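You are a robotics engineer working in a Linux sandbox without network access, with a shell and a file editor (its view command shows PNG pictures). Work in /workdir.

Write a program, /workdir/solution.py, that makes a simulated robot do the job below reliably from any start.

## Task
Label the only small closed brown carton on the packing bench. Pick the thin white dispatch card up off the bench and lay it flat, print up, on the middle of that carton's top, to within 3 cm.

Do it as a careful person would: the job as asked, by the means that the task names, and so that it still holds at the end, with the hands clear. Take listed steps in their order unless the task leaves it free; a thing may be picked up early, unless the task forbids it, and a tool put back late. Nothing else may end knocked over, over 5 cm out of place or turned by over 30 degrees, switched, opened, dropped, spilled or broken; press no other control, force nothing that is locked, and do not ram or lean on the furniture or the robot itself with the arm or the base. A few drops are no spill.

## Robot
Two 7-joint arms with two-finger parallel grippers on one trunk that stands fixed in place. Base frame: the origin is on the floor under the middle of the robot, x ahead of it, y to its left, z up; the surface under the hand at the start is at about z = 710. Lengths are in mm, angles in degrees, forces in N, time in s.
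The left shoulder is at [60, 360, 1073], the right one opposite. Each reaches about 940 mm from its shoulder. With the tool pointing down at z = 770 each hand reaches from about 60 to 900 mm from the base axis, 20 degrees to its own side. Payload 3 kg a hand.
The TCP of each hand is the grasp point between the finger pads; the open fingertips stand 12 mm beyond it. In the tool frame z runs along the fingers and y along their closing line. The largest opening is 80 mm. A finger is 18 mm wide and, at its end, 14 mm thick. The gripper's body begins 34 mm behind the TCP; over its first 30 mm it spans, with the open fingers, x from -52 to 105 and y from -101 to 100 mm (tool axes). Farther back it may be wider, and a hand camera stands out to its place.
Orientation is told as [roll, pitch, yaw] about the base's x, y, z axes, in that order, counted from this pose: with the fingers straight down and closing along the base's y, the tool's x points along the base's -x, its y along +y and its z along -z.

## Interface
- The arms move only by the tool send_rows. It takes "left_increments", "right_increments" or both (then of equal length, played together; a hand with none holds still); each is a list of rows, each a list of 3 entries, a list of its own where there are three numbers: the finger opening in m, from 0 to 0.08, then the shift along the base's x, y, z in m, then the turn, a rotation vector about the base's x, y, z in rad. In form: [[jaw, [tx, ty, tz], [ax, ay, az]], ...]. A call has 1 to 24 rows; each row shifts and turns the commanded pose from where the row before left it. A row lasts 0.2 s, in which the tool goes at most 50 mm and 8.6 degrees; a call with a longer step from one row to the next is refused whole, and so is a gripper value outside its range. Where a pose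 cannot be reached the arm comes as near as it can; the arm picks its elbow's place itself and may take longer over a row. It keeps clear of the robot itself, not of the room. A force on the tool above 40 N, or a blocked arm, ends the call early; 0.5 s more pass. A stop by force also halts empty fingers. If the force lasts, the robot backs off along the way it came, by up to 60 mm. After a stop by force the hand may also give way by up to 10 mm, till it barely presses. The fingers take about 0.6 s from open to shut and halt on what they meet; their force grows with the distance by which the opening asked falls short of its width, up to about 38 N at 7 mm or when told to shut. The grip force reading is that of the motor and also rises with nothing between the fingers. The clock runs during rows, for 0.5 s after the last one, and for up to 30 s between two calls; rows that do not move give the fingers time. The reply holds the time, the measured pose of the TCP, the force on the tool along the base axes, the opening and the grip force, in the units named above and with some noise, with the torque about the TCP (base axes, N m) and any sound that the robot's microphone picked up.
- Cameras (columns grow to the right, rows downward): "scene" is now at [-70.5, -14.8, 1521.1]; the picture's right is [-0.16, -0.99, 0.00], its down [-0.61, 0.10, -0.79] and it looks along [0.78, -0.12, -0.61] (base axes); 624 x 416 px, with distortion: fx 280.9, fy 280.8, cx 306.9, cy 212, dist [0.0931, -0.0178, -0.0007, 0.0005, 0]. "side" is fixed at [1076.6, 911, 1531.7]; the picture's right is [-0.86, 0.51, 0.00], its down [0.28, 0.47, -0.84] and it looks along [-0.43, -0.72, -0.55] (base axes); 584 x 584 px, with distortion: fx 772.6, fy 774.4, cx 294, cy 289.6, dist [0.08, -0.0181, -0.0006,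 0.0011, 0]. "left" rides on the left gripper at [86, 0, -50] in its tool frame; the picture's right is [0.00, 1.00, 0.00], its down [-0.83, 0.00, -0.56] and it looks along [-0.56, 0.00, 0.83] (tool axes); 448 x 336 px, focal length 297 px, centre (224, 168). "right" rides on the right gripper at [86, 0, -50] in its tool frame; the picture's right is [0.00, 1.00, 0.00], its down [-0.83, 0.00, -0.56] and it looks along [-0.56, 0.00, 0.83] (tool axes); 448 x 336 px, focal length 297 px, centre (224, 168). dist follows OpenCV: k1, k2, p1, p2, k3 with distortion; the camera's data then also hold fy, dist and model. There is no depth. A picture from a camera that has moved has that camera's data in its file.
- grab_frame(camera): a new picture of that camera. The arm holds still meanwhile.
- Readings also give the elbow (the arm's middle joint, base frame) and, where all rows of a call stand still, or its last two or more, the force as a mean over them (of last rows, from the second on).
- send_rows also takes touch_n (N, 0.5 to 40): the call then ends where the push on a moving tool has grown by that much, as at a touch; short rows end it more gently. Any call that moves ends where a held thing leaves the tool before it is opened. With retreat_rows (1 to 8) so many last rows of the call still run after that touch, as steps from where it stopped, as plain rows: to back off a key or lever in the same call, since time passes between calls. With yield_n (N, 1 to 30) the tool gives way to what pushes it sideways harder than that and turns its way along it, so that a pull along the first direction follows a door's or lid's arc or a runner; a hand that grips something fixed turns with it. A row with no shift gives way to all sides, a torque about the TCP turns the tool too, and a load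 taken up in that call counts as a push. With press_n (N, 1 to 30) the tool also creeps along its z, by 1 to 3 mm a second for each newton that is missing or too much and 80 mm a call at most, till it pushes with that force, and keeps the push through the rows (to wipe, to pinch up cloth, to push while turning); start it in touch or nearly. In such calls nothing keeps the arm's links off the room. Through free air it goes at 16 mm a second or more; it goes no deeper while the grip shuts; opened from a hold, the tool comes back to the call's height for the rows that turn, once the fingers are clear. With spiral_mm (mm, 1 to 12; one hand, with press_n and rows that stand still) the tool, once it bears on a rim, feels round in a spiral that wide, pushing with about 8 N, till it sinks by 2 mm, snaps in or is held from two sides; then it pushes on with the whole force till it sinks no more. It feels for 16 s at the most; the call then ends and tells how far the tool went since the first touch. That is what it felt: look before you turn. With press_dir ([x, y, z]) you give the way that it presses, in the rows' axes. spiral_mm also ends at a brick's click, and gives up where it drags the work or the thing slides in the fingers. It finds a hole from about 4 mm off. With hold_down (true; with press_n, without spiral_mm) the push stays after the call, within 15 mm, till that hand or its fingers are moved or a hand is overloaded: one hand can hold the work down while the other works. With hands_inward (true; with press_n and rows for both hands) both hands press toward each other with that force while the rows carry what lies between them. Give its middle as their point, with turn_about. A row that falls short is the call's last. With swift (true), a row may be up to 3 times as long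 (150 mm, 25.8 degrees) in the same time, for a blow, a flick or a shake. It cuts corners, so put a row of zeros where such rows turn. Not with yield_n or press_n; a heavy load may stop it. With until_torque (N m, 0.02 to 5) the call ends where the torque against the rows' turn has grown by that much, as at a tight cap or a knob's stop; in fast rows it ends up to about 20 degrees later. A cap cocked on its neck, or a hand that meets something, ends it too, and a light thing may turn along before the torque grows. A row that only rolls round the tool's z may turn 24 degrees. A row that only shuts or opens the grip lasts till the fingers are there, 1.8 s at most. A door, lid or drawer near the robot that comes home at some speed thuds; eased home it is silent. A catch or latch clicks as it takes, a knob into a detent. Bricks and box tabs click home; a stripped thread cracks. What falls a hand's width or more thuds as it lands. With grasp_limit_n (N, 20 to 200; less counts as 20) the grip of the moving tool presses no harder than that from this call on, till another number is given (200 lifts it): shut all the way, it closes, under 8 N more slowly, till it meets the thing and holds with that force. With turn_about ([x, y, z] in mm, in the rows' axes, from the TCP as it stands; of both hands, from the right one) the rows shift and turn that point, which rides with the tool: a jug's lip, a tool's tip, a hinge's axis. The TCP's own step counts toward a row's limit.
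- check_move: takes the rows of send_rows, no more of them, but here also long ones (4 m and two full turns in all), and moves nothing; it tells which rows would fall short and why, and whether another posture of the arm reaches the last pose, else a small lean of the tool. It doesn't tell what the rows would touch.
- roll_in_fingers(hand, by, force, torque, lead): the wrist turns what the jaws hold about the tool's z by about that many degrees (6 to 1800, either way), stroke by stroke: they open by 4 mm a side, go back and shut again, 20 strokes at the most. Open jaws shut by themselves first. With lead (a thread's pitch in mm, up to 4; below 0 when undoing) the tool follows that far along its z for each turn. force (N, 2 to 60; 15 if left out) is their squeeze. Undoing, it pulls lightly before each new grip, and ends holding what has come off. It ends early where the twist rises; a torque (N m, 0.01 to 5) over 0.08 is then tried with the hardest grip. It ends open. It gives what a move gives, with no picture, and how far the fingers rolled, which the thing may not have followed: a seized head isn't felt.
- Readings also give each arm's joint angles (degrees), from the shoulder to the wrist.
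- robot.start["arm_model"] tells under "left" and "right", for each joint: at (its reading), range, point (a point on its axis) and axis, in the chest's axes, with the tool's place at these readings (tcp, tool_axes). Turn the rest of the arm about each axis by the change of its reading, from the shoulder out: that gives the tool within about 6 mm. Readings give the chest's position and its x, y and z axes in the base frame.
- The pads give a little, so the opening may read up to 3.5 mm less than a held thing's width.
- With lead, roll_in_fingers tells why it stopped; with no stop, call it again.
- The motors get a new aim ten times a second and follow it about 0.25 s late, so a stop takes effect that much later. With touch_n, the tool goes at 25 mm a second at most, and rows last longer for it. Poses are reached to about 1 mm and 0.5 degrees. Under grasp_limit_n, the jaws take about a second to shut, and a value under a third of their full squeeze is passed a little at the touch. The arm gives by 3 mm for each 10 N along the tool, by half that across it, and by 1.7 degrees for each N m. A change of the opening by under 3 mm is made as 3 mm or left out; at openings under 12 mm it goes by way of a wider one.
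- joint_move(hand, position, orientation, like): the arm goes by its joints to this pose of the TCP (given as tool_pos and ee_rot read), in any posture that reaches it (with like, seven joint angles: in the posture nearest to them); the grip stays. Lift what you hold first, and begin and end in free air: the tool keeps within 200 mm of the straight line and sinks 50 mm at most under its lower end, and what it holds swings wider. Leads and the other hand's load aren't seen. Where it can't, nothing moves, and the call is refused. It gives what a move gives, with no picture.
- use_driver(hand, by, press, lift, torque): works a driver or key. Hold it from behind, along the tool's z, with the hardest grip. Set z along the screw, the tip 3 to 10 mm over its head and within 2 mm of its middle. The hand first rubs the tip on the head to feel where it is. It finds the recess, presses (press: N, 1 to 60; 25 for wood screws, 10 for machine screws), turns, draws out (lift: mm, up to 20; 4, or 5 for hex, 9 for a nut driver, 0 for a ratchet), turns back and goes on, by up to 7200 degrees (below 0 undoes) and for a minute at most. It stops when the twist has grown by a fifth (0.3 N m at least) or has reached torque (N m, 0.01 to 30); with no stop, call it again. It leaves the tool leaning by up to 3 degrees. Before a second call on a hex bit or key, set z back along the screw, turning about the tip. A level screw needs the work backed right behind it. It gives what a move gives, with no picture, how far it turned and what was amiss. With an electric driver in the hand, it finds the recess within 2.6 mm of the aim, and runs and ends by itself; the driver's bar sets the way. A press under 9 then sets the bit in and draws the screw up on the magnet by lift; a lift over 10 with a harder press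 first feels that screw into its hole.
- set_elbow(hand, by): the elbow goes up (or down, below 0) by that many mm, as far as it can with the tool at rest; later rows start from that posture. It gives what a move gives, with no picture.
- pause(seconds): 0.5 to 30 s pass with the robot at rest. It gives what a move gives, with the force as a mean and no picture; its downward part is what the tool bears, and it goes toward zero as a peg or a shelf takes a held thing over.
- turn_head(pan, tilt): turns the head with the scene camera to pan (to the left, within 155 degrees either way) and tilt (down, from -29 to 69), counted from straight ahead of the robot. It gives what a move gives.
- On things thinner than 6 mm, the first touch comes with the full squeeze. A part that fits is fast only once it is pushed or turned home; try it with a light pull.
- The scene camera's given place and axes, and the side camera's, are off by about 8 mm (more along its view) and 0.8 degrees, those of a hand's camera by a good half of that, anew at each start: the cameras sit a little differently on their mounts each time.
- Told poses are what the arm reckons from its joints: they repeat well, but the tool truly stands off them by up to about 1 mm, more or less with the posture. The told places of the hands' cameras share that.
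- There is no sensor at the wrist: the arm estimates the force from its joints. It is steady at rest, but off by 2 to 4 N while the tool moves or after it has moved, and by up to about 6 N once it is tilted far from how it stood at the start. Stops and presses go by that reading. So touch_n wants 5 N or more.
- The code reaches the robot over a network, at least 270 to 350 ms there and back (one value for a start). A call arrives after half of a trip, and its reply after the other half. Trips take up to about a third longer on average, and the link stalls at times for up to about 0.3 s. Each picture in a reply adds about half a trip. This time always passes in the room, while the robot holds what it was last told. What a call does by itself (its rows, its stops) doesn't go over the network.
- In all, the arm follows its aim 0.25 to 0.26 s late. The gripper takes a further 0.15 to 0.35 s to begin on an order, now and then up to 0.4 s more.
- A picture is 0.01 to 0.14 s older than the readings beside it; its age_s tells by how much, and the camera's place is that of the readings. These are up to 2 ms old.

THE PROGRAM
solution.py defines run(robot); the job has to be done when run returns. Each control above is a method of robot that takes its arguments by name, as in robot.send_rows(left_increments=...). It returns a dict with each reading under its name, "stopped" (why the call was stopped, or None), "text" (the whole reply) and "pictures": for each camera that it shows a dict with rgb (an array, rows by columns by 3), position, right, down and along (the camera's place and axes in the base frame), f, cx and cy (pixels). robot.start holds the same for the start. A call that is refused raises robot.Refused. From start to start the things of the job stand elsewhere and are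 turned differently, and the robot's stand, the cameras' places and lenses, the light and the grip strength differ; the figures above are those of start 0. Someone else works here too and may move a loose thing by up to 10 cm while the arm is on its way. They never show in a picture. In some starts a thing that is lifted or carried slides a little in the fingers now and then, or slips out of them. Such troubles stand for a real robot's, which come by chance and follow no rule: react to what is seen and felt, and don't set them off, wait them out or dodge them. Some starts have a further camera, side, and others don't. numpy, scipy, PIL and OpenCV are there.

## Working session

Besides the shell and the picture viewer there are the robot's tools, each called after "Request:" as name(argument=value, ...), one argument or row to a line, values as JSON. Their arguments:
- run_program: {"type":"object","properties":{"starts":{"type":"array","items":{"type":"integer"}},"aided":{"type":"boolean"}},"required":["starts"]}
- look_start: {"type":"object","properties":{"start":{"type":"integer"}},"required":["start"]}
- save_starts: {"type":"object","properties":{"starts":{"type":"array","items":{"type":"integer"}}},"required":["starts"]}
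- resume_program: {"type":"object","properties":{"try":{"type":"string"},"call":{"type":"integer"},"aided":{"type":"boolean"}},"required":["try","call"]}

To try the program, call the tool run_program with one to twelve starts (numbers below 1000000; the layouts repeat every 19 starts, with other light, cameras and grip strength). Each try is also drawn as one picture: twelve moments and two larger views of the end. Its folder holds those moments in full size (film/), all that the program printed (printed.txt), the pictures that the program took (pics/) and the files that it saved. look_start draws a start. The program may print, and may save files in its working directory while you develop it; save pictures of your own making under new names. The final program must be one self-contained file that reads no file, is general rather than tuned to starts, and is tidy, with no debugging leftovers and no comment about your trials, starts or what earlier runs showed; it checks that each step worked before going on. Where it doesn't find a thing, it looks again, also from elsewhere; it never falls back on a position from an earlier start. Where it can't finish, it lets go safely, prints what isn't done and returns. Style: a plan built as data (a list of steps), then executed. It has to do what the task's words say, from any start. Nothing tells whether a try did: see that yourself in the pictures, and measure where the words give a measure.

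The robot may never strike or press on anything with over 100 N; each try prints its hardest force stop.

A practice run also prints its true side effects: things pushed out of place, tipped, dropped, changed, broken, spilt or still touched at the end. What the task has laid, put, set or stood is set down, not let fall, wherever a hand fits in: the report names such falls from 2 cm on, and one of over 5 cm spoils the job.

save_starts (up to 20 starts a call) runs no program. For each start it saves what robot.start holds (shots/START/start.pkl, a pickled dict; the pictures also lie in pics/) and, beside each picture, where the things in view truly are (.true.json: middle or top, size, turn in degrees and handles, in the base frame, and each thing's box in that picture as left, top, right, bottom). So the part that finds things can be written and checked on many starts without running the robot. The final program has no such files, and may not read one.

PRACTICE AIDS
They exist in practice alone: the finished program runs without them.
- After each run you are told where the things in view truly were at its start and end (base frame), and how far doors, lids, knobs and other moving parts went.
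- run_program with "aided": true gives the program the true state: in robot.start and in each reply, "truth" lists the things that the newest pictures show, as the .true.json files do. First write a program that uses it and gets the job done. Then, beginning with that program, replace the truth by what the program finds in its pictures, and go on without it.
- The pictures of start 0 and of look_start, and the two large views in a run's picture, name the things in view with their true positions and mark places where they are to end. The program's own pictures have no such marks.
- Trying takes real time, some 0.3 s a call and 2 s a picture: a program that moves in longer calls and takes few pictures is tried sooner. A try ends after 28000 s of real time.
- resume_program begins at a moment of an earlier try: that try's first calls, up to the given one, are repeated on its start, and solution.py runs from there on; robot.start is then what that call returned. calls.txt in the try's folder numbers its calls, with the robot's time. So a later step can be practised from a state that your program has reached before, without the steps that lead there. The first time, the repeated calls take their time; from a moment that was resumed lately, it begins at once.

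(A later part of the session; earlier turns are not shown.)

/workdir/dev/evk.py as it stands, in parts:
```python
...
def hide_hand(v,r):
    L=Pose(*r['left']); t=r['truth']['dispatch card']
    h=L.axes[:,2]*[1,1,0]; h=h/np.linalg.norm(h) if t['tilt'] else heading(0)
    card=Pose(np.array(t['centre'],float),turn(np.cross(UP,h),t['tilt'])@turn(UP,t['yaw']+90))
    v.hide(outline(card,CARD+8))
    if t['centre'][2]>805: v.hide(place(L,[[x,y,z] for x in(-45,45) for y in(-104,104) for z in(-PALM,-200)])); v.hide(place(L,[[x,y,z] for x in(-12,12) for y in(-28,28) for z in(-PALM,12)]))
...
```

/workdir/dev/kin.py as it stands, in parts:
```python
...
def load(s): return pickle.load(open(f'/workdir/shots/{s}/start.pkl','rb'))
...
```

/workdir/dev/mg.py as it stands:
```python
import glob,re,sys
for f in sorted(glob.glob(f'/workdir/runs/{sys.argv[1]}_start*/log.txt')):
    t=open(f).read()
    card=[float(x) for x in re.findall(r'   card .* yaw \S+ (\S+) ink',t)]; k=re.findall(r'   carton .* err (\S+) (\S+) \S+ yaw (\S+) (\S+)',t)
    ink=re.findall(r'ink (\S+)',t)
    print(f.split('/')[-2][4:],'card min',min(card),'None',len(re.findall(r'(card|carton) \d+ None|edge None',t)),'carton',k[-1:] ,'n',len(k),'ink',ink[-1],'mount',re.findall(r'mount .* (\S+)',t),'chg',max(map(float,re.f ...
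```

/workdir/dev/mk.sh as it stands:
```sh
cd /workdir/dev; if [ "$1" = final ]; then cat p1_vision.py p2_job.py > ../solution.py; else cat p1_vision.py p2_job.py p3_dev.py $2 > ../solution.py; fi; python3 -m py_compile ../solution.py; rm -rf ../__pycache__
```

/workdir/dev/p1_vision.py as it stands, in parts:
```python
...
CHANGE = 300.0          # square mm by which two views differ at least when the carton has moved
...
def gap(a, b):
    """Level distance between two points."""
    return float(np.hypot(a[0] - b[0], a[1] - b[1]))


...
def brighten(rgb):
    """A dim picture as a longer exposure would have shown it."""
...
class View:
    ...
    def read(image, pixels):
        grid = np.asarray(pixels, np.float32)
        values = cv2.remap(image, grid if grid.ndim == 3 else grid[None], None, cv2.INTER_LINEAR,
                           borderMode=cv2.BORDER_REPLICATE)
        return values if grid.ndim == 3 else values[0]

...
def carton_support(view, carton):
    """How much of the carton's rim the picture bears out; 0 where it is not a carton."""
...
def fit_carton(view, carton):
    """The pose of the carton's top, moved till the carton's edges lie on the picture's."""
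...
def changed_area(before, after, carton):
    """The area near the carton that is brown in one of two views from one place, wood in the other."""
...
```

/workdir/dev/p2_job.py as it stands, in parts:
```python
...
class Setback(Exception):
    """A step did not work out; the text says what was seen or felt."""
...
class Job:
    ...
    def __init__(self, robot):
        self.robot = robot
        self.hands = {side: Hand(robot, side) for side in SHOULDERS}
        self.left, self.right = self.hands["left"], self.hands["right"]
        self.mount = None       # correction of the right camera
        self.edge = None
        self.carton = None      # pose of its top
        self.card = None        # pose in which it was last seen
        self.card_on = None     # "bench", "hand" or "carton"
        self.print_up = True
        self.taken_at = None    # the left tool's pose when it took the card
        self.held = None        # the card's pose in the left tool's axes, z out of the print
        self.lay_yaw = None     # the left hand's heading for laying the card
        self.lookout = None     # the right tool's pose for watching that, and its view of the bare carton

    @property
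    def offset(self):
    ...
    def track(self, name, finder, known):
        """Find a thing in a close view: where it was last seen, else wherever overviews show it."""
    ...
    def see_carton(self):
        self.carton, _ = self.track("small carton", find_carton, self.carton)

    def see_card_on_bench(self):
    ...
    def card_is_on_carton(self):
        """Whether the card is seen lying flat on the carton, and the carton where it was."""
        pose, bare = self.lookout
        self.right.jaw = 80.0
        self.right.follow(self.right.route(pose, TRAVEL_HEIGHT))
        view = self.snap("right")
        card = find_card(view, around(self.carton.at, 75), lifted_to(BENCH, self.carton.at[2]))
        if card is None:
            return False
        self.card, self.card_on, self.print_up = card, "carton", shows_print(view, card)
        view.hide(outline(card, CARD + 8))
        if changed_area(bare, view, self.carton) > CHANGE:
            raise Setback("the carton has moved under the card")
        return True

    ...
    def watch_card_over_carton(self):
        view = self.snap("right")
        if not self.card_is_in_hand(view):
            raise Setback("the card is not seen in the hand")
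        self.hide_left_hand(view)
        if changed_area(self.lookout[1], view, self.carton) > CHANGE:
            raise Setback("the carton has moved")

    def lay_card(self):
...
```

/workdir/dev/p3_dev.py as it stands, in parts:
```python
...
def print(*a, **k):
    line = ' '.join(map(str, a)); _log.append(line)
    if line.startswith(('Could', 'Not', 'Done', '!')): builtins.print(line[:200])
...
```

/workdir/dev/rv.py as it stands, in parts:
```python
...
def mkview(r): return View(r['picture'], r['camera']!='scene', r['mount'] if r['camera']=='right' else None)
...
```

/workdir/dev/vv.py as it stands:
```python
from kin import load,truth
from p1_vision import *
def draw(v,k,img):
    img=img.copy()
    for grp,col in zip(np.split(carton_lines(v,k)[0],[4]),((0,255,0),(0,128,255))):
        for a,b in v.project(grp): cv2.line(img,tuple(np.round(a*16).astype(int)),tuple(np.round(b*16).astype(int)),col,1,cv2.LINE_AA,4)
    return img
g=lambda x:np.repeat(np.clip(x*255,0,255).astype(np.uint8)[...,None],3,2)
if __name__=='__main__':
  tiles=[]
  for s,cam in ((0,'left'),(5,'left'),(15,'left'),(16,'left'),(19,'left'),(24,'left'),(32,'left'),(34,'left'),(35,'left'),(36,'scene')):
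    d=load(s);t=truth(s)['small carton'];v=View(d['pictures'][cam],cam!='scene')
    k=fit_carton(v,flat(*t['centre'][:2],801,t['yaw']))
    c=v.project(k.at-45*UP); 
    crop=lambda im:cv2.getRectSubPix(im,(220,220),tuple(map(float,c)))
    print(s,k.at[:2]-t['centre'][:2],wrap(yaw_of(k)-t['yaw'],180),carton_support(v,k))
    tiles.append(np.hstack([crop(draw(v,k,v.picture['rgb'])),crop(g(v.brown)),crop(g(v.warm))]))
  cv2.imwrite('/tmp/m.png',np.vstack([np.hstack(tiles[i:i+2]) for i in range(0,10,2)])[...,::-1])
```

Request:
run_program(
  starts=[416,1048,1063,1052,1086,1097,1075,1084],
  aided=true,
)

```text
start 416: the program ran to its end; ended at 305 s after 285 calls; force stops 0; side effects: none; picture: runs/039_start416/film.png
truly, at the start (base frame, mm): dispatch card middle [700.0, -363.0, 710.0], turned -90.0 degrees; small carton middle [811.0, 26.0, 755.0], turned 78.0 degrees
truly, at the end (base frame, mm): dispatch card middle [577.0, -222.0, 710.0], turned -90.0 degrees; small carton middle [811.0, 26.0, 755.0], turned 78.0 degrees
truly, parts that move: packing carton right flap turns from -90 (shut) to 60 (open) degrees: 5 at the start, 5 to 5 on the way, 5 at the end; packing carton front flap turns from -90 (shut) to 60 (open) degrees: 6 at the start, 6 to 6 on the way, 6 at the end; packing carton back flap turns from -90 (shut) to 60 (open) degrees: 4 at the start, 4 to 4 on the way, 4 at the end
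Could not carry the card to the carton: the carton has moved.
Could not carry the card to the carton: the carton has moved.
Could not carry the card to the carton: the carton has moved.
Could not carry the card to the carton: the carton has moved.
Could not carry the card to the carton: the carton has moved.
Could not carry the card to the carton: the carton has moved.
Not done: carry the card to the carton; lay the card down; centre the card; check the result.

start 1048: the program ran to its end; ended at 166 s after 94 calls; force stops 0; side effects: none; picture: runs/039_start1048/film.png
truly, at the start (base frame, mm): dispatch card middle [706.0, -275.0, 710.0], turned -90.0 degrees; small carton middle [581.0, 304.0, 755.0], turned -136.0 degrees; packing carton front flap middle [870.0, 365.0, 870.0], turned to 6.0 degrees (shut -90.0, open 60.0)
truly, at the end (base frame, mm): dispatch card middle [581.0, 302.0, 801.0], turned -46.0 degrees; small carton middle [581.0, 304.0, 755.0], turned -136.0 degrees
truly, parts that move: packing carton front flap turns from -90 (shut) to 60 (open) degrees: 6 at the start, 6 to 6 on the way, 6 at the end; packing carton right flap turns from -90 (shut) to 60 (open) degrees: 5 at the start, 5 to 5 on the way, 5 at the end; sheet end turns from -120 (shut) to 120 (open) degrees: 0 at the start, 0 to 0 on the way, 0 at the end; packing carton left flap turns from -90 (shut) to 60 (open) degrees: 7 at the start, 7 to 7 on the way, 7 at the end; packing carton back flap turns from -90 (shut) to 60 (open) degrees: 4 at the start, 4 to 4 on the way, 4 at the end
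Done: the card lies print up on the carton, 1 mm from its middle.

start 1063: the program ran to its end; ended at 138 s after 82 calls; force stops 0; side effects: none; picture: runs/039_start1063/film.png
truly, at the start (base frame, mm): dispatch card middle [638.0, -175.0, 710.0], turned -90.0 degrees; small carton middle [597.0, 120.0, 755.0], turned 174.0 degrees; packing carton front flap middle [920.0, 365.0, 870.0], turned to 6.0 degrees (shut -90.0, open 60.0); packing carton right flap middle [980.0, 281.0, 866.0], turned to 5.0 degrees (shut -90.0, open 60.0); packing carton left flap middle [980.0, 450.0, 866.0], turned to 7.0 degrees (shut -90.0, open 60.0); packing carton middle [980.0, 365.0, 773.0], turned -90.0 degrees
truly, at the end (base frame, mm): dispatch card middle [600.0, 119.0, 801.0], turned -95.0 degrees; small carton middle [597.0, 120.0, 755.0], turned 174.0 degrees
truly, parts that move: packing carton front flap turns from -90 (shut) to 60 (open) degrees: 6 at the start, 6 to 6 on the way, 6 at the end; packing carton right flap turns from -90 (shut) to 60 (open) degrees: 5 at the start, 5 to 5 on the way, 5 at the end; packing carton left flap turns from -90 (shut) to 60 (open) degrees: 7 at the start, 7 to 7 on the way, 7 at the end
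Done: the card lies print up on the carton, 3 mm from its middle.

start 1052: the program ran to its end; ended at 155 s after 94 calls; force stops 0; side effects: none; picture: runs/039_start1052/film.png
truly, at the start (base frame, mm): dispatch card middle [743.0, -4.0, 710.0], turned -90.0 degrees; small carton middle [757.0, 217.0, 755.0], turned -148.0 degrees
truly, at the end (base frame, mm): dispatch card middle [756.0, 217.0, 801.0], turned -58.0 degrees; small carton middle [757.0, 217.0, 755.0], turned -148.0 degrees
truly, parts that move: packing carton right flap turns from -90 (shut) to 60 (open) degrees: 5 at the start, 5 to 5 on the way, 5 at the end; packing carton front flap turns from -90 (shut) to 60 (open) degrees: 6 at the start, 6 to 6 on the way, 6 at the end; packing carton back flap turns from -90 (shut) to 60 (open) degrees: 4 at the start, 4 to 4 on the way, 4 at the end; packing carton left flap turns from -90 (shut) to 60 (open) degrees: 7 at the start, 7 to 7 on the way, 7 at the end
Done: the card lies print up on the carton, 1 mm from its middle.

start 1086: the program ran to its end; ended at 167 s after 94 calls; force stops 0; side effects: none; picture: runs/039_start1086/film.png
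truly, at the start (base frame, mm): dispatch card middle [706.0, -275.0, 710.0], turned -90.0 degrees; small carton middle [581.0, 304.0, 755.0], turned -136.0 degrees; packing carton front flap middle [870.0, 365.0, 870.0], turned to 6.0 degrees (shut -90.0, open 60.0); packing carton right flap middle [930.0, 281.0, 866.0], turned to 5.0 degrees (shut -90.0, open 60.0); packing carton left flap middle [930.0, 450.0, 866.0], turned to 7.0 degrees (shut -90.0, open 60.0); packing carton back flap middle [989.0, 365.0, 870.0], turned to 4.0 degrees (shut -90.0, open 60.0); packing carton middle [930.0, 365.0, 773.0], turned -90.0 degrees
truly, at the end (base frame, mm): dispatch card middle [579.0, 301.0, 801.0], turned -46.0 degrees; small carton middle [581.0, 304.0, 755.0], turned -136.0 degrees
truly, parts that move: packing carton front flap turns from -90 (shut) to 60 (open) degrees: 6 at the start, 6 to 6 on the way, 6 at the end; packing carton right flap turns from -90 (shut) to 60 (open) degrees: 5 at the start, 5 to 5 on the way, 5 at the end; packing carton left flap turns from -90 (shut) to 60 (open) degrees: 7 at the start, 7 to 7 on the way, 7 at the end; packing carton back flap turns from -90 (shut) to 60 (open) degrees: 4 at the start, 4 to 4 on the way, 4 at the end; sheet end turns from -120 (shut) to 120 (open) degrees: 0 at the start, 0 to 0 on the way, 0 at the end
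Done: the card lies print up on the carton, 3 mm from its middle.

start 1097: the program ran to its end; ended at 159 s after 95 calls; force stops 0; side effects: none; picture: runs/039_start1097/film.png
truly, at the start (base frame, mm): dispatch card middle [832.0, -200.0, 710.0], turned -90.0 degrees; small carton middle [878.0, 136.0, 755.0], turned -153.0 degrees; packing carton front flap middle [920.0, 365.0, 870.0], turned to 6.0 degrees (shut -90.0, open 60.0)
truly, at the end (base frame, mm): dispatch card middle [879.0, 138.0, 801.0], turned -64.0 degrees; small carton middle [878.0, 136.0, 755.0], turned -153.0 degrees
truly, parts that move: packing carton front flap turns from -90 (shut) to 60 (open) degrees: 6 at the start, 6 to 6 on the way, 6 at the end; packing carton right flap turns from -90 (shut) to 60 (open) degrees: 5 at the start, 5 to 5 on the way, 5 at the end; sheet end turns from -120 (shut) to 120 (open) degrees: 0 at the start, 0 to 0 on the way, 0 at the end; sheet end turns from -120 (shut) to 120 (open) degrees: -0 at the start, -0 to -0 on the way, -0 at the end; packing carton back flap turns from -90 (shut) to 60 (open) degrees: 4 at the start, 4 to 4 on the way, 4 at the end; packing carton left flap turns from -90 (shut) to 60 (open) degrees: 7 at the start, 7 to 7 on the way, 7 at the end
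Done: the card lies print up on the carton, 5 mm from its middle.

start 1075: the program ran to its end; ended at 193 s after 107 calls; force stops 0; side effects: none; picture: runs/039_start1075/film.png
truly, at the start (base frame, mm): dispatch card middle [828.0, -358.0, 710.0], turned -90.0 degrees; small carton middle [768.0, 254.0, 755.0], turned -23.0 degrees; packing carton front flap middle [920.0, 315.0, 870.0], turned to 6.0 degrees (shut -90.0, open 60.0); packing carton right flap middle [980.0, 230.0, 866.0], turned to 5.0 degrees (shut -90.0, open 60.0); packing carton middle [980.0, 315.0, 773.0], turned -90.0 degrees; packing carton back flap middle [1039.0, 315.0, 870.0], turned to 4.0 degrees (shut -90.0, open 60.0)
truly, at the end (base frame, mm): dispatch card middle [777.0, 247.0, 801.0], turned -95.0 degrees; small carton middle [768.0, 254.0, 755.0], turned -23.0 degrees
truly, parts that move: packing carton front flap turns from -90 (shut) to 60 (open) degrees: 6 at the start, 6 to 6 on the way, 6 at the end; packing carton right flap turns from -90 (shut) to 60 (open) degrees: 5 at the start, 5 to 5 on the way, 5 at the end; packing carton back flap turns from -90 (shut) to 60 (open) degrees: 4 at the start, 4 to 4 on the way, 4 at the end; packing carton left flap turns from -90 (shut) to 60 (open) degrees: 7 at the start, 7 to 7 on the way, 7 at the end; sheet end turns from -120 (shut) to 120 (open) degrees: 0 at the start, 0 to 0 on the way, 0 at the end; sheet end turns from -120 (shut) to 120 (open) degrees: 0 at the start, 0 to 0 on the way, 0 at the end; sheet end turns from -120 (shut) to 120 (open) degrees: 0 at the start, 0 to 0 on the way, 0 at the end; sheet end turns from -120 (shut) to 120 (open) degrees: 0 at the start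, 0 to 0 on the way, 0 at the end
Done: the card lies print up on the carton, 10 mm from its middle.

start 1084: the program ran to its end; ended at 163 s after 95 calls; force stops 0; side effects: none; picture: runs/039_start1084/film.png
truly, at the start (base frame, mm): dispatch card middle [732.0, -295.0, 710.0], turned -90.0 degrees; small carton middle [685.0, 76.0, 755.0], turned -52.0 degrees; packing carton front flap middle [870.0, 365.0, 870.0], turned to 6.0 degrees (shut -90.0, open 60.0); packing carton right flap middle [930.0, 281.0, 866.0], turned to 5.0 degrees (shut -90.0, open 60.0)
truly, at the end (base frame, mm): dispatch card middle [688.0, 76.0, 801.0], turned -51.0 degrees; small carton middle [685.0, 76.0, 755.0], turned -51.0 degrees
truly, parts that move: packing carton front flap turns from -90 (shut) to 60 (open) degrees: 6 at the start, 6 to 6 on the way, 6 at the end; packing carton right flap turns from -90 (shut) to 60 (open) degrees: 5 at the start, 5 to 5 on the way, 5 at the end; sheet end turns from -120 (shut) to 120 (open) degrees: 0 at the start, 0 to 0 on the way, 0 at the end; sheet end turns from -120 (shut) to 120 (open) degrees: 0 at the start, 0 to 0 on the way, 0 at the end
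Done: the card lies print up on the carton, 4 mm from its middle.
```

```bash
cd /workdir/dev; python mg.py 033; grep -v "\[left\]" /workdir/runs/033_start416/log.txt | cut -c1-150
```

```text
/workdir/dev/mg.py:6: SyntaxWarning: invalid escape sequence '\]'
  print(f.split('/')[-2][4:],'card min',min(card),'None',len(re.findall(r'(card|carton) \d+ None|edge None',t)),'carton',k[-1:] ,'n',len(k),'ink',ink[-1],'mount',re.findall(r'mount .* (\S+)',t),'chg',max(map(float,re.findall(r'change (\S+)',t)),default=-1),'strokes',t.count('stroke '),'moved',t.count('False'),'!!' if re.search('Could|MOVED|stop\]|Trace',t) else '')
grep: /workdir/runs/033_start416/log.txt: No such file or directory
```

```bash
cd /workdir/dev; python -W ignore mg.py 039; grep -v "\[left\]" /workdir/runs/039_start416/log.txt | cut -c1-150 | head -60; grep change /workdir/runs/039_start416/log.txt; cat rv.py; cat evc.py; python - <<'E'
from evk import *
R=[r for r in pickle.load(open('/workdir/runs/039_start416/rec.pkl','rb')) if r['step'].startswith('carry')][:2]
t=[]
for r in R:
    v=mkview(r); a=brighten(v.picture['rgb']).astype(np.uint8)[...,::-1]; hide_hand(v,r)
    t.append(np.hstack([a,(np.dstack([1-v.open,v.wood,v.brown])*255).astype(np.uint8)]))
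cv2.imwrite('/tmp/d.png',cv2.resize(np.vstack(t),None,fx=1.4,fy=1.4))
E
```

```text
start1048 card min 0.95 None 0 carton [('-0.4', '-1.0', '0.0', '0.87')] n 2 ink 0.113 mount ['0.12'] chg 0.0 strokes 2 moved 0 
start1052 card min 0.83 None 0 carton [('-0.2', '-1.4', '-0.5', '0.85')] n 2 ink 0.101 mount ['0.16'] chg 0.0 strokes 2 moved 1 
start1063 card min 0.95 None 0 carton [('0.1', '-2.2', '1.2', '0.87')] n 2 ink 0.070 mount ['0.18'] chg 0.0 strokes 1 moved 0 
start1075 card min 0.86 None 0 carton [('0.8', '-1.4', '2.1', '0.97')] n 2 ink 0.046 mount ['0.23'] chg 0.0 strokes 3 moved 0 
start1084 card min 0.93 None 0 carton [('-0.0', '-2.1', '1.9', '0.77')] n 2 ink 0.056 mount ['0.22'] chg 0.0 strokes 2 moved 0 
start1086 card min 0.94 None 0 carton [('0.4', '-0.9', '0.5', '0.81')] n 2 ink 0.095 mount ['0.18'] chg 0.0 strokes 2 moved 0 
start1097 card min 0.75 None 0 carton [('-0.8', '-1.1', '-0.4', '0.87')] n 2 ink 0.114 mount ['0.14'] chg 0.0 strokes 2 moved 0 
start416 card min 0.9 None 0 carton [('-0.5', '-2.6', '0.3', '0.81')] n 2 ink 0.146 mount ['0.22'] chg 2640.0 strokes 2 moved 0 !!
== clear the view call 0 t 0 cpu 0
== gauge the camera call 4 t 5.5 cpu 0
   card 6 true [700.0, -363.0, 710.0] -90.0 tilt 0 err 4.5 25.2 0.0 yaw -0.5 1.00 ink 0.000
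   card 14 true [700.0, -363.0, 710.0] -90.0 tilt 0 err -1.4 -6.3 3.6 yaw 0.0 1.00 ink 0.141
   card 22 true [700.0, -363.0, 710.0] -90.0 tilt 0 err 3.5 -5.5 4.2 yaw -0.1 1.00 ink 0.135
   card 30 true [700.0, -363.0, 710.0] -90.0 tilt 0 err -8.2 -5.5 5.8 yaw 0.1 1.00 ink 0.102
   card 38 true [700.0, -363.0, 710.0] -90.0 tilt 0 err -5.4 0.7 3.8 yaw 0.1 1.00 ink 0.120
   mount [ 4.83  0.27  6.43 -0.18 -0.19  0.04] 0.22
== find the bench's front edge call 38 t 29.8 cpu 2
   edge (array([537.1,  82.7, 710. ]), 0.2)
   edge (array([ 550.6, -120.5,  710. ]), 0.0)
== find the carton and the card call 48 t 40.2 cpu 3
   carton 50 true [811.0, 26.0, 755.0] 78.0 tilt 0 err -2.3 19.2 0.0 yaw 3.8 0.99
   carton 58 true [811.0, 26.0, 755.0] 78.0 tilt 0 err -0.5 -2.6 0.0 yaw 0.3 0.81
   card 66 true [700.0, -363.0, 710.0] -90.0 tilt 0 err -0.1 -0.7 0.0 yaw -0.1 1.00 ink 0.143
== slide the card over the bench's edge call 66 t 56.1 cpu 5
   stroke right [-63.  70.   0.] aim [ 637. -294.  710.]
   under right True
   card 88 true [639.0, -297.0, 710.0] -90.0 tilt 0 err 0.3 0.0 0.0 yaw -0.2 1.00 ink 0.139
   stroke right [-65.  80.   0.] aim [ 574. -217.  710.]
   under right True
   card 109 true [576.0, -221.0, 710.0] -90.0 tilt 0 err 0.4 -0.4 0.0 yaw -0.4 1.00 ink 0.137
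== take the card by its faces call 109 t 111.2 cpu 6
   card 128 true [576.0, -221.0, 710.0] -90.0 tilt 0 err 1.0 -1.0 0.0 yaw -0.2 1.00 ink 0.143
   card 140 true [607.0, -221.0, 935.0] -91.0 tilt 0 err 0.6 -1.0 0.2 yaw 0.3 0.95 ink 0.134
== carry the card to the carton call 140 t 146.6 cpu 7
   card 156 true [808.0, 24.0, 921.0] -102.0 tilt 15 err 0.3 -1.7 0.0 yaw -0.5 0.91 ink 0.142
   change 1904.0
Could not carry the card to the carton: the carton has moved.
== find the carton and the card call 156 t 159.6 cpu 7
   card 164 true [606.0, -221.0, 934.0] -91.0 tilt 0 err 1.2 -0.4 0.1 yaw 0.5 0.96 ink 0.139
== carry the card to the carton call 164 t 170.0 cpu 7
   card 180 true [808.0, 24.0, 921.0] -101.0 tilt 15 err -0.4 -2.0 0.4 yaw -1.2 0.92 ink 0.149
   change 1824.0
Could not carry the card to the carton: the carton has moved.
== find the carton and the card call 180 t 183.0 cpu 8
   card 188 true [607.0, -221.0, 935.0] -91.0 tilt 0 err 0.5 -1.0 0.5 yaw 0.2 0.95 ink 0.140
== carry the card to the carton call 188 t 193.3 cpu 8
   card 204 true [808.0, 24.0, 922.0] -102.0 tilt 15 err -0.3 -1.9 -0.5 yaw -0.6 0.92 ink 0.147
   change 2032.0
Could not carry the card to the carton: the carton has moved.
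== find the carton and the card call 204 t 206.3 cpu 9
   card 212 true [607.0, -221.0, 935.0] -90.0 tilt 0 err 0.1 0.0 -0.1 yaw -0.4 0.96 ink 0.139
== carry the card to the carton call 212 t 216.7 cpu 9
   card 228 true [808.0, 24.0, 922.0] -102.0 tilt 15 err -0.1 -2.6 -0.4 yaw -0.7 0.90 ink 0.148
   change 2640.0
Could not carry the card to the carton: the carton has moved.
== find the carton and the card call 228 t 229.9 cpu 9
   card 236 true [607.0, -221.0, 935.0] -90.0 tilt 0 err 0.3 -0.8 -0.2 yaw -0.6 0.96 ink 0.132
== carry the card to the carton call 236 t 240.2 cpu 9
   card 252 true [808.0, 24.0, 922.0] -102.0 tilt 15 err -0.4 -1.9 -0.8 yaw -0.5 0.93 ink 0.154
   change 1280.0
Could not carry the card to the carton: the carton has moved.
== find the carton and the card call 252 t 253.2 cpu 10
   card 260 true [607.0, -221.0, 935.0] -91.0 tilt 0 err 0.5 -0.7 0.2 yaw 0.3 0.95 ink 0.139
== carry the card to the carton call 260 t 263.8 cpu 10
   card 276 true [808.0, 24.0, 921.0] -102.0 tilt 15 err -0.3 -1.8 -0.1 yaw -0.3 0.92 ink 0.146
   change 1632.0
Could not carry the card to the carton: the carton has moved.
Not done: carry the card to the carton; lay the card down; centre the card; check the result.
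   change 1904.0
   change 1824.0
   change 2032.0
   change 2640.0
   change 1280.0
   change 1632.0
import sys,pickle
from vv import *
def recs(run): return pickle.load(open(f'/workdir/runs/{run}/rec.pkl','rb'))
def mkview(r): return View(r['picture'], r['camera']!='scene', r['mount'] if r['camera']=='right' else None)
def tk(r): t=r['truth']['small carton']; return flat(*t['centre'][:2],801,t['yaw'])
if __name__=='__main__':
    tiles=[]
    for a in sys.argv[1:]:
        run,call=a.split(':'); r=[x for x in recs(run) if x['call']==int(call)][0]; v=mkview(r); k=tk(r)
        print(a,carton_support(v,k))
        tiles.append(np.hstack([cv2.resize(i,(448,336)) for i in (v.picture['rgb'],draw(v,k,g(v.brown)))]))
    while len(tiles)%2: tiles.append(tiles[0]*0)
    cv2.imwrite('/tmp/m.png',np.vstack([np.hstack(tiles[i:i+2]) for i in range(0,len(tiles),2)])[...,::-1])
from evk import *
import copy
R=allrecs(); runs={}
for r in R: runs.setdefault(r['run'],[]).append(r)
for run,L in runs.items():
    c=[r for r in L if r['step'].startswith('carry')]; l=[r for r in L if r['step'].startswith('lay')]
    if not l: continue
    A,B,C=mkview(c[-2]),mkview(c[-1]),mkview(l[-1]); k=tk(c[0])
    for v,r in ((A,c[-2]),(B,c[-1]),(C,l[-1])): hide_hand(v,r)
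    out=[changed_area(A,B,k),changed_area(A,C,k)]; sh=[]
    for a in range(0,360,90):
        A2=copy.copy(A); A2.at=A.at+35*heading(a); sh.append(changed_area(A2,C,k))
    print(run,out,sh)
```

View /tmp/d.png

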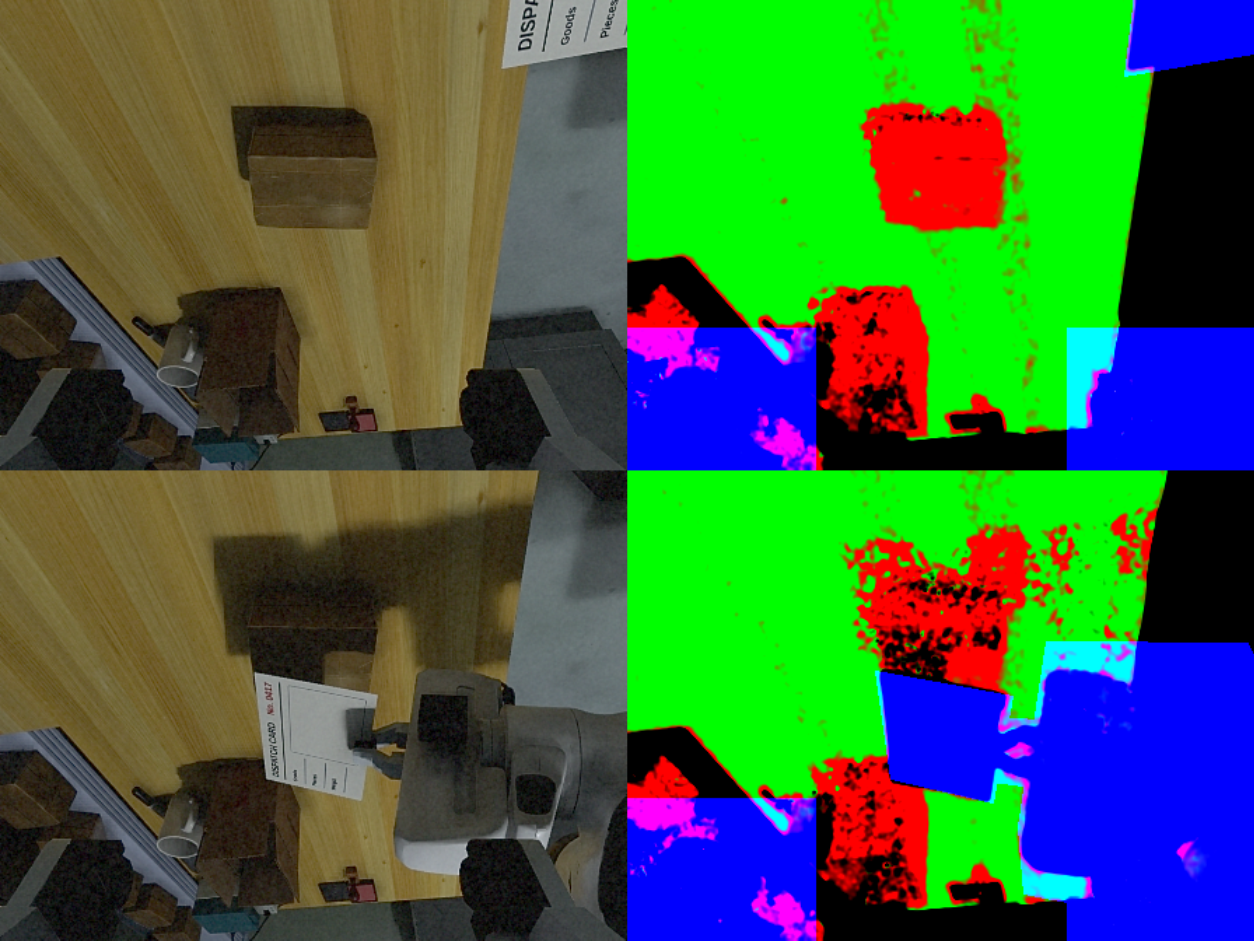

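```bash
cd /workdir/dev; python - <<'E'
from evk import *
import p1_vision as P
R=[r for r in pickle.load(open('/workdir/runs/039_start416/rec.pkl','rb')) if r['step'].startswith('carry')]
t=[]
for off in (0,0.5,1,1.5):
    out=[]
    for a,b in zip(R[::2],R[1::2]):
        V=[]
        for r in (a,b):
            v=mkview(dict(r,picture=dict(r['picture'],rgb=r['picture']['rgb']+off))); hide_hand(v,r); V.append(v)
        out.append((changed_area(*V,tk(a)),round(carton_support(V[0],fit_carton(V[0],tk(a))),2)))
    print(off,out)
    t.append(np.vstack([(np.dstack([1-v.open,v.wood,v.brown])*255).astype(np.uint8)[:260,80:380] for v in V]))
cv2.imwrite('/tmp/d.png',np.hstack(t))
E
```

```text
0 [(1920.0, 0.78), (1792.0, 0.76), (1616.0, 0.76), (2336.0, 0.73), (1200.0, 0.76), (1920.0, 0.73)]
0.5 [(2272.0, 0.67), (1968.0, 0.69), (2336.0, 0.69), (2800.0, 0.72), (2240.0, 0.68), (3056.0, 0.68)]
1 [(1392.0, 0.7), (1744.0, 0.65), (1600.0, 0.65), (1456.0, 0.71), (1248.0, 0.66), (1904.0, 0.65)]
1.5 [(592.0, 0.63), (640.0, 0.65), (576.0, 0.63), (432.0, 0.59), (672.0, 0.63), (848.0, 0.65)]
```

View /tmp/d.png

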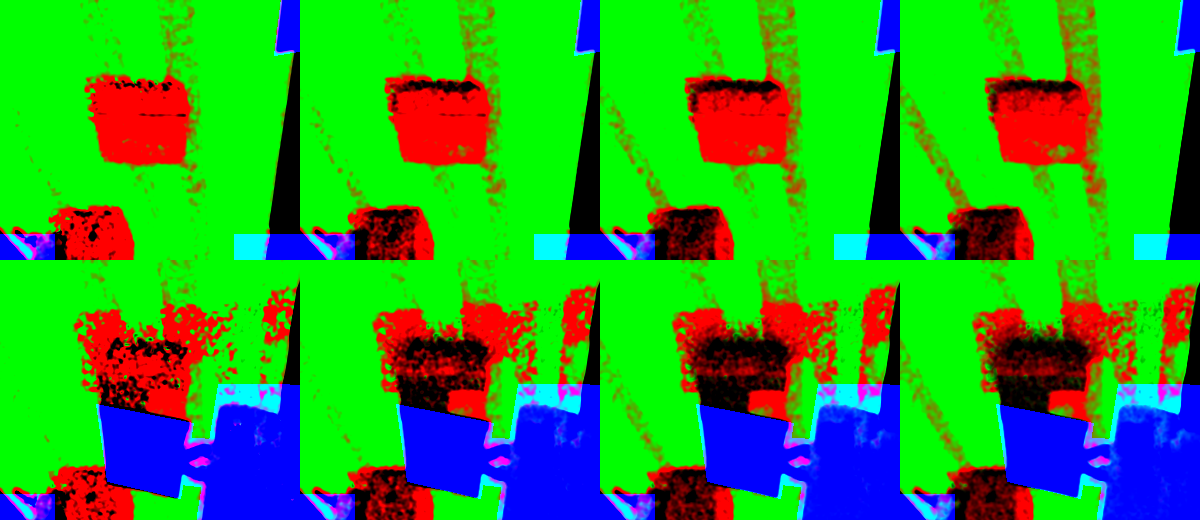

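```bash
cd /workdir/dev; python - <<'E'
s=open('p2_job.py').read()
def rep(a,b):
    global s
    assert s.count(a)==1,a
    s=s.replace(a,b)
rep('''        self.lookout = None     # the right tool's pose for watching that, and its view of the bare carton
''','''        self.lookout = None     # the right tool's pose for watching that, and its view of the bare carton
        self.change = CHANGE    # by how much the views from there may differ
''')
rep('''        self.carton, _ = self.track("small carton", find_carton, self.carton)
''','''        known = self.carton
        self.carton, _ = self.track("small carton", find_carton, known)
        if known is not None and gap(known.at, self.carton.at) > 8:
            self.change = CHANGE
''')
rep('''        if changed_area(bare, view, self.carton) > CHANGE:''','''        if changed_area(bare, view, self.carton) > self.change:''')
rep('''        if changed_area(self.lookout[1], view, self.carton) > CHANGE:
            raise Setback("the carton has moved")
''','''        change = changed_area(self.lookout[1], view, self.carton)
        if change > self.change:
            # Unless the next look finds the carton elsewhere, shade alone makes such a change.
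            self.change = 2 * change
            raise Setback("the carton seems to have moved")
''')
open('p2_job.py','w').write(s)
E
sh mk.sh dev; cat mk.sh; cat x_var.py | head -40
```

```text
cd /workdir/dev; if [ "$1" = final ]; then cat p1_vision.py p2_job.py > ../solution.py; else cat p1_vision.py p2_job.py p3_dev.py $2 > ../solution.py; fi; python3 -m py_compile ../solution.py; rm -rf ../__pycache__

_run2 = run
VARIANTS = {(750, 36): 'flip', (802, 150): 'offset', (786, 55): 'drop', (757, 217): 'giveup', (692, 92): 'left', (646, 277): 'offset2', (685, 76): 'drop2'}
def run(robot):
    r = robot.grab_frame(camera='scene'); T = {t['name']: t for t in r['truth'] + robot.start['truth']}
    k = T['small carton']['centre']; var = min(VARIANTS, key=lambda p: gap(p, k)); var = VARIANTS[var]
    print('! variant', var); G = globals(); once = []
    def swap(aim, f):
        PLAN[:] = [s._replace(action=(lambda job, a=s.action: f(job, a))) if s.aim.startswith(aim) else s for s in PLAN]
    if var == 'flip':
        def f(job, a): job.print_up = False; a(job)
        swap('take', f); G['ATTEMPTS'] = 1
    if var.startswith('offset'):
        lp = lay_path; d = np.array([-18, 22, 0.]) if var == 'offset' else np.array([24, -16, 0.])
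        G['lay_path'] = lambda h, c, y: lp(h, moved(c, d), y)
    if var.startswith('drop'):
        def f(job, a):
            if not once:
                once.append(1)
                if var == 'drop2': job.left.follow([moved(job.left.pose, np.array([60, 130, 0.]))], speed=20)
                job.left.grip(8.0); job.left.stay(5); job.left.grip(0.0)
            a(job)
        swap('carry', f)
    if var == 'giveup':
        def f(job, a): raise Setback('test')
        swap('lay', f); G['ATTEMPTS'] = 2
    if var == 'left':
        ir = in_reach; ps = plan_stroke
        def ps2(*a):
            G['in_reach'] = lambda side, *b: side == 'left' and ir(side, *b)
            r = ps(*a); G['in_reach'] = ir
            return r or ps(*a)
        G['plan_stroke'] = ps2
    _run2(robot)
```

Request:
run_program(
  starts=[416],
  aided=true,
)

```text
start 416: the program ran to its end; ended at 228 s after 207 calls; force stops 0; side effects: none; picture: runs/040_start416/film.png
truly, at the start (base frame, mm): dispatch card middle [700.0, -363.0, 710.0], turned -90.0 degrees; small carton middle [811.0, 26.0, 755.0], turned 78.0 degrees
truly, at the end (base frame, mm): dispatch card middle [815.0, 24.0, 801.0], turned -100.0 degrees; small carton middle [811.0, 26.0, 755.0], turned 78.0 degrees
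truly, parts that move: packing carton right flap turns from -90 (shut) to 60 (open) degrees: 5 at the start, 5 to 5 on the way, 5 at the end; packing carton front flap turns from -90 (shut) to 60 (open) degrees: 6 at the start, 6 to 6 on the way, 6 at the end; packing carton back flap turns from -90 (shut) to 60 (open) degrees: 4 at the start, 4 to 4 on the way, 4 at the end
Could not carry the card to the carton: the carton seems to have moved.
Done: the card lies print up on the carton, 5 mm from its middle.
```

Request:
save_starts(
  starts=[2020,2021,2022,2023,2024,2025,2026,2027,2028,2029,2030,2031,2032,2033,2034,2035,2036,2037,2038,2039],
)

```text
shots/2020: start.pkl, pics/000_scene.true.json, pics/000_right.true.json, pics/000_left.true.json, pics/000_side.true.json
shots/2021: start.pkl, pics/000_scene.true.json, pics/000_right.true.json, pics/000_left.true.json, pics/000_side.true.json
shots/2022: start.pkl, pics/000_scene.true.json, pics/000_right.true.json, pics/000_left.true.json, pics/000_side.true.json
shots/2023: start.pkl, pics/000_scene.true.json, pics/000_right.true.json, pics/000_left.true.json, pics/000_side.true.json
shots/2024: start.pkl, pics/000_scene.true.json, pics/000_right.true.json, pics/000_left.true.json, pics/000_side.true.json
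shots/2025: start.pkl, pics/000_scene.true.json, pics/000_right.true.json, pics/000_left.true.json, pics/000_side.true.json
shots/2026: start.pkl, pics/000_scene.true.json, pics/000_right.true.json, pics/000_left.true.json, pics/000_side.true.json
shots/2027: start.pkl, pics/000_scene.true.json, pics/000_right.true.json, pics/000_left.true.json, pics/000_side.true.json
shots/2028: start.pkl, pics/000_scene.true.json, pics/000_right.true.json, pics/000_left.true.json, pics/000_side.true.json
shots/2029: start.pkl, pics/000_scene.true.json, pics/000_right.true.json, pics/000_left.true.json, pics/000_side.true.json
shots/2030: start.pkl, pics/000_scene.true.json, pics/000_right.true.json, pics/000_left.true.json, pics/000_side.true.json
shots/2031: start.pkl, pics/000_scene.true.json, pics/000_right.true.json, pics/000_left.true.json, pics/000_side.true.json
shots/2032: start.pkl, pics/000_scene.true.json, pics/000_right.true.json, pics/000_left.true.json, pics/000_side.true.json
shots/2033: start.pkl, pics/000_scene.true.json, pics/000_right.true.json, pics/000_left.true.json, pics/000_side.true.json
shots/2034: start.pkl, pics/000_scene.true.json, pics/000_right.true.json, pics/000_left.true.json, pics/000_side.true.json
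shots/2035: start.pkl, pics/000_scene.true.json, pics/000_right.true.json, pics/000_left.true.json, pics/000_side.true.json
shots/2036: start.pkl, pics/000_scene.true.json, pics/000_right.true.json, pics/000_left.true.json, pics/000_side.true.json
shots/2037: start.pkl, pics/000_scene.true.json, pics/000_right.true.json, pics/000_left.true.json, pics/000_side.true.json
shots/2038: start.pkl, pics/000_scene.true.json, pics/000_right.true.json, pics/000_left.true.json, pics/000_side.true.json
shots/2039: start.pkl, pics/000_scene.true.json, pics/000_right.true.json, pics/000_left.true.json, pics/000_side.true.json
```

Request:
save_starts(
  starts=[2040,2041,2042,2043,2044,2045,2046,2047,2048,2049,2050,2051,2052,2053,2054,2055,2056,2057,2058,2059],
)

```text
shots/2040: start.pkl, pics/000_scene.true.json, pics/000_right.true.json, pics/000_left.true.json, pics/000_side.true.json
shots/2041: start.pkl, pics/000_scene.true.json, pics/000_right.true.json, pics/000_left.true.json, pics/000_side.true.json
shots/2042: start.pkl, pics/000_scene.true.json, pics/000_right.true.json, pics/000_left.true.json, pics/000_side.true.json
shots/2043: start.pkl, pics/000_scene.true.json, pics/000_right.true.json, pics/000_left.true.json, pics/000_side.true.json
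shots/2044: start.pkl, pics/000_scene.true.json, pics/000_right.true.json, pics/000_left.true.json, pics/000_side.true.json
shots/2045: start.pkl, pics/000_scene.true.json, pics/000_right.true.json, pics/000_left.true.json, pics/000_side.true.json
shots/2046: start.pkl, pics/000_scene.true.json, pics/000_right.true.json, pics/000_left.true.json, pics/000_side.true.json
shots/2047: start.pkl, pics/000_scene.true.json, pics/000_right.true.json, pics/000_left.true.json, pics/000_side.true.json
shots/2048: start.pkl, pics/000_scene.true.json, pics/000_right.true.json, pics/000_left.true.json, pics/000_side.true.json
shots/2049: start.pkl, pics/000_scene.true.json, pics/000_right.true.json, pics/000_left.true.json, pics/000_side.true.json
shots/2050: start.pkl, pics/000_scene.true.json, pics/000_right.true.json, pics/000_left.true.json, pics/000_side.true.json
shots/2051: start.pkl, pics/000_scene.true.json, pics/000_right.true.json, pics/000_left.true.json, pics/000_side.true.json
shots/2052: start.pkl, pics/000_scene.true.json, pics/000_right.true.json, pics/000_left.true.json, pics/000_side.true.json
shots/2053: start.pkl, pics/000_scene.true.json, pics/000_right.true.json, pics/000_left.true.json, pics/000_side.true.json
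shots/2054: start.pkl, pics/000_scene.true.json, pics/000_right.true.json, pics/000_left.true.json, pics/000_side.true.json
shots/2055: start.pkl, pics/000_scene.true.json, pics/000_right.true.json, pics/000_left.true.json, pics/000_side.true.json
shots/2056: start.pkl, pics/000_scene.true.json, pics/000_right.true.json, pics/000_left.true.json, pics/000_side.true.json
shots/2057: start.pkl, pics/000_scene.true.json, pics/000_right.true.json, pics/000_left.true.json, pics/000_side.true.json
shots/2058: start.pkl, pics/000_scene.true.json, pics/000_right.true.json, pics/000_left.true.json, pics/000_side.true.json
shots/2059: start.pkl, pics/000_scene.true.json, pics/000_right.true.json, pics/000_left.true.json, pics/000_side.true.json
```

Request:
save_starts(
  starts=[2060,2061,2062,2063,2064,2065,2066,2067,2068,2069,2070,2071,2072,2073,2074,2075,2076,2077,2078,2079],
)

```text
shots/2060: start.pkl, pics/000_scene.true.json, pics/000_right.true.json, pics/000_left.true.json, pics/000_side.true.json
shots/2061: start.pkl, pics/000_scene.true.json, pics/000_right.true.json, pics/000_left.true.json, pics/000_side.true.json
shots/2062: start.pkl, pics/000_scene.true.json, pics/000_right.true.json, pics/000_left.true.json, pics/000_side.true.json
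shots/2063: start.pkl, pics/000_scene.true.json, pics/000_right.true.json, pics/000_left.true.json, pics/000_side.true.json
shots/2064: start.pkl, pics/000_scene.true.json, pics/000_right.true.json, pics/000_left.true.json, pics/000_side.true.json
shots/2065: start.pkl, pics/000_scene.true.json, pics/000_right.true.json, pics/000_left.true.json, pics/000_side.true.json
shots/2066: start.pkl, pics/000_scene.true.json, pics/000_right.true.json, pics/000_left.true.json, pics/000_side.true.json
shots/2067: start.pkl, pics/000_scene.true.json, pics/000_right.true.json, pics/000_left.true.json, pics/000_side.true.json
shots/2068: start.pkl, pics/000_scene.true.json, pics/000_right.true.json, pics/000_left.true.json, pics/000_side.true.json
shots/2069: start.pkl, pics/000_scene.true.json, pics/000_right.true.json, pics/000_left.true.json, pics/000_side.true.json
shots/2070: start.pkl, pics/000_scene.true.json, pics/000_right.true.json, pics/000_left.true.json, pics/000_side.true.json
shots/2071: start.pkl, pics/000_scene.true.json, pics/000_right.true.json, pics/000_left.true.json, pics/000_side.true.json
shots/2072: start.pkl, pics/000_scene.true.json, pics/000_right.true.json, pics/000_left.true.json, pics/000_side.true.json
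shots/2073: start.pkl, pics/000_scene.true.json, pics/000_right.true.json, pics/000_left.true.json, pics/000_side.true.json
shots/2074: start.pkl, pics/000_scene.true.json, pics/000_right.true.json, pics/000_left.true.json, pics/000_side.true.json
shots/2075: start.pkl, pics/000_scene.true.json, pics/000_right.true.json, pics/000_left.true.json, pics/000_side.true.json
shots/2076: start.pkl, pics/000_scene.true.json, pics/000_right.true.json, pics/000_left.true.json, pics/000_side.true.json
shots/2077: start.pkl, pics/000_scene.true.json, pics/000_right.true.json, pics/000_left.true.json, pics/000_side.true.json
shots/2078: start.pkl, pics/000_scene.true.json, pics/000_right.true.json, pics/000_left.true.json, pics/000_side.true.json
shots/2079: start.pkl, pics/000_scene.true.json, pics/000_right.true.json, pics/000_left.true.json, pics/000_side.true.json
```

Request:
save_starts(
  starts=[2080,2081,2082,2083,2084,2085,2086,2087,2088,2089,2090,2091,2092,2093,2094,2095,2096,2097,2098,2099],
)

```text
shots/2080: start.pkl, pics/000_scene.true.json, pics/000_right.true.json, pics/000_left.true.json, pics/000_side.true.json
shots/2081: start.pkl, pics/000_scene.true.json, pics/000_right.true.json, pics/000_left.true.json, pics/000_side.true.json
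shots/2082: start.pkl, pics/000_scene.true.json, pics/000_right.true.json, pics/000_left.true.json, pics/000_side.true.json
shots/2083: start.pkl, pics/000_scene.true.json, pics/000_right.true.json, pics/000_left.true.json, pics/000_side.true.json
shots/2084: start.pkl, pics/000_scene.true.json, pics/000_right.true.json, pics/000_left.true.json, pics/000_side.true.json
shots/2085: start.pkl, pics/000_scene.true.json, pics/000_right.true.json, pics/000_left.true.json, pics/000_side.true.json
shots/2086: start.pkl, pics/000_scene.true.json, pics/000_right.true.json, pics/000_left.true.json, pics/000_side.true.json
shots/2087: start.pkl, pics/000_scene.true.json, pics/000_right.true.json, pics/000_left.true.json, pics/000_side.true.json
shots/2088: start.pkl, pics/000_scene.true.json, pics/000_right.true.json, pics/000_left.true.json, pics/000_side.true.json
shots/2089: start.pkl, pics/000_scene.true.json, pics/000_right.true.json, pics/000_left.true.json, pics/000_side.true.json
shots/2090: start.pkl, pics/000_scene.true.json, pics/000_right.true.json, pics/000_left.true.json, pics/000_side.true.json
shots/2091: start.pkl, pics/000_scene.true.json, pics/000_right.true.json, pics/000_left.true.json, pics/000_side.true.json
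shots/2092: start.pkl, pics/000_scene.true.json, pics/000_right.true.json, pics/000_left.true.json, pics/000_side.true.json
shots/2093: start.pkl, pics/000_scene.true.json, pics/000_right.true.json, pics/000_left.true.json, pics/000_side.true.json
shots/2094: start.pkl, pics/000_scene.true.json, pics/000_right.true.json, pics/000_left.true.json, pics/000_side.true.json
shots/2095: start.pkl, pics/000_scene.true.json, pics/000_right.true.json, pics/000_left.true.json, pics/000_side.true.json
shots/2096: start.pkl, pics/000_scene.true.json, pics/000_right.true.json, pics/000_left.true.json, pics/000_side.true.json
shots/2097: start.pkl, pics/000_scene.true.json, pics/000_right.true.json, pics/000_left.true.json, pics/000_side.true.json
shots/2098: start.pkl, pics/000_scene.true.json, pics/000_right.true.json, pics/000_left.true.json, pics/000_side.true.json
shots/2099: start.pkl, pics/000_scene.true.json, pics/000_right.true.json, pics/000_left.true.json, pics/000_side.true.json
```

Request:
save_starts(
  starts=[2100,2101,2102,2103,2104,2105,2106,2107,2108,2109,2110,2111,2112,2113,2114,2115,2116,2117,2118,2119],
)

```text
shots/2100: start.pkl, pics/000_scene.true.json, pics/000_right.true.json, pics/000_left.true.json, pics/000_side.true.json
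shots/2101: start.pkl, pics/000_scene.true.json, pics/000_right.true.json, pics/000_left.true.json, pics/000_side.true.json
shots/2102: start.pkl, pics/000_scene.true.json, pics/000_right.true.json, pics/000_left.true.json, pics/000_side.true.json
shots/2103: start.pkl, pics/000_scene.true.json, pics/000_right.true.json, pics/000_left.true.json, pics/000_side.true.json
shots/2104: start.pkl, pics/000_scene.true.json, pics/000_right.true.json, pics/000_left.true.json, pics/000_side.true.json
shots/2105: start.pkl, pics/000_scene.true.json, pics/000_right.true.json, pics/000_left.true.json, pics/000_side.true.json
shots/2106: start.pkl, pics/000_scene.true.json, pics/000_right.true.json, pics/000_left.true.json, pics/000_side.true.json
shots/2107: start.pkl, pics/000_scene.true.json, pics/000_right.true.json, pics/000_left.true.json, pics/000_side.true.json
shots/2108: start.pkl, pics/000_scene.true.json, pics/000_right.true.json, pics/000_left.true.json, pics/000_side.true.json
shots/2109: start.pkl, pics/000_scene.true.json, pics/000_right.true.json, pics/000_left.true.json, pics/000_side.true.json
shots/2110: start.pkl, pics/000_scene.true.json, pics/000_right.true.json, pics/000_left.true.json, pics/000_side.true.json
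shots/2111: start.pkl, pics/000_scene.true.json, pics/000_right.true.json, pics/000_left.true.json, pics/000_side.true.json
shots/2112: start.pkl, pics/000_scene.true.json, pics/000_right.true.json, pics/000_left.true.json, pics/000_side.true.json
shots/2113: start.pkl, pics/000_scene.true.json, pics/000_right.true.json, pics/000_left.true.json, pics/000_side.true.json
shots/2114: start.pkl, pics/000_scene.true.json, pics/000_right.true.json, pics/000_left.true.json, pics/000_side.true.json
shots/2115: start.pkl, pics/000_scene.true.json, pics/000_right.true.json, pics/000_left.true.json, pics/000_side.true.json
shots/2116: start.pkl, pics/000_scene.true.json, pics/000_right.true.json, pics/000_left.true.json, pics/000_side.true.json
shots/2117: start.pkl, pics/000_scene.true.json, pics/000_right.true.json, pics/000_left.true.json, pics/000_side.true.json
shots/2118: start.pkl, pics/000_scene.true.json, pics/000_right.true.json, pics/000_left.true.json, pics/000_side.true.json
shots/2119: start.pkl, pics/000_scene.true.json, pics/000_right.true.json, pics/000_left.true.json, pics/000_side.true.json
```

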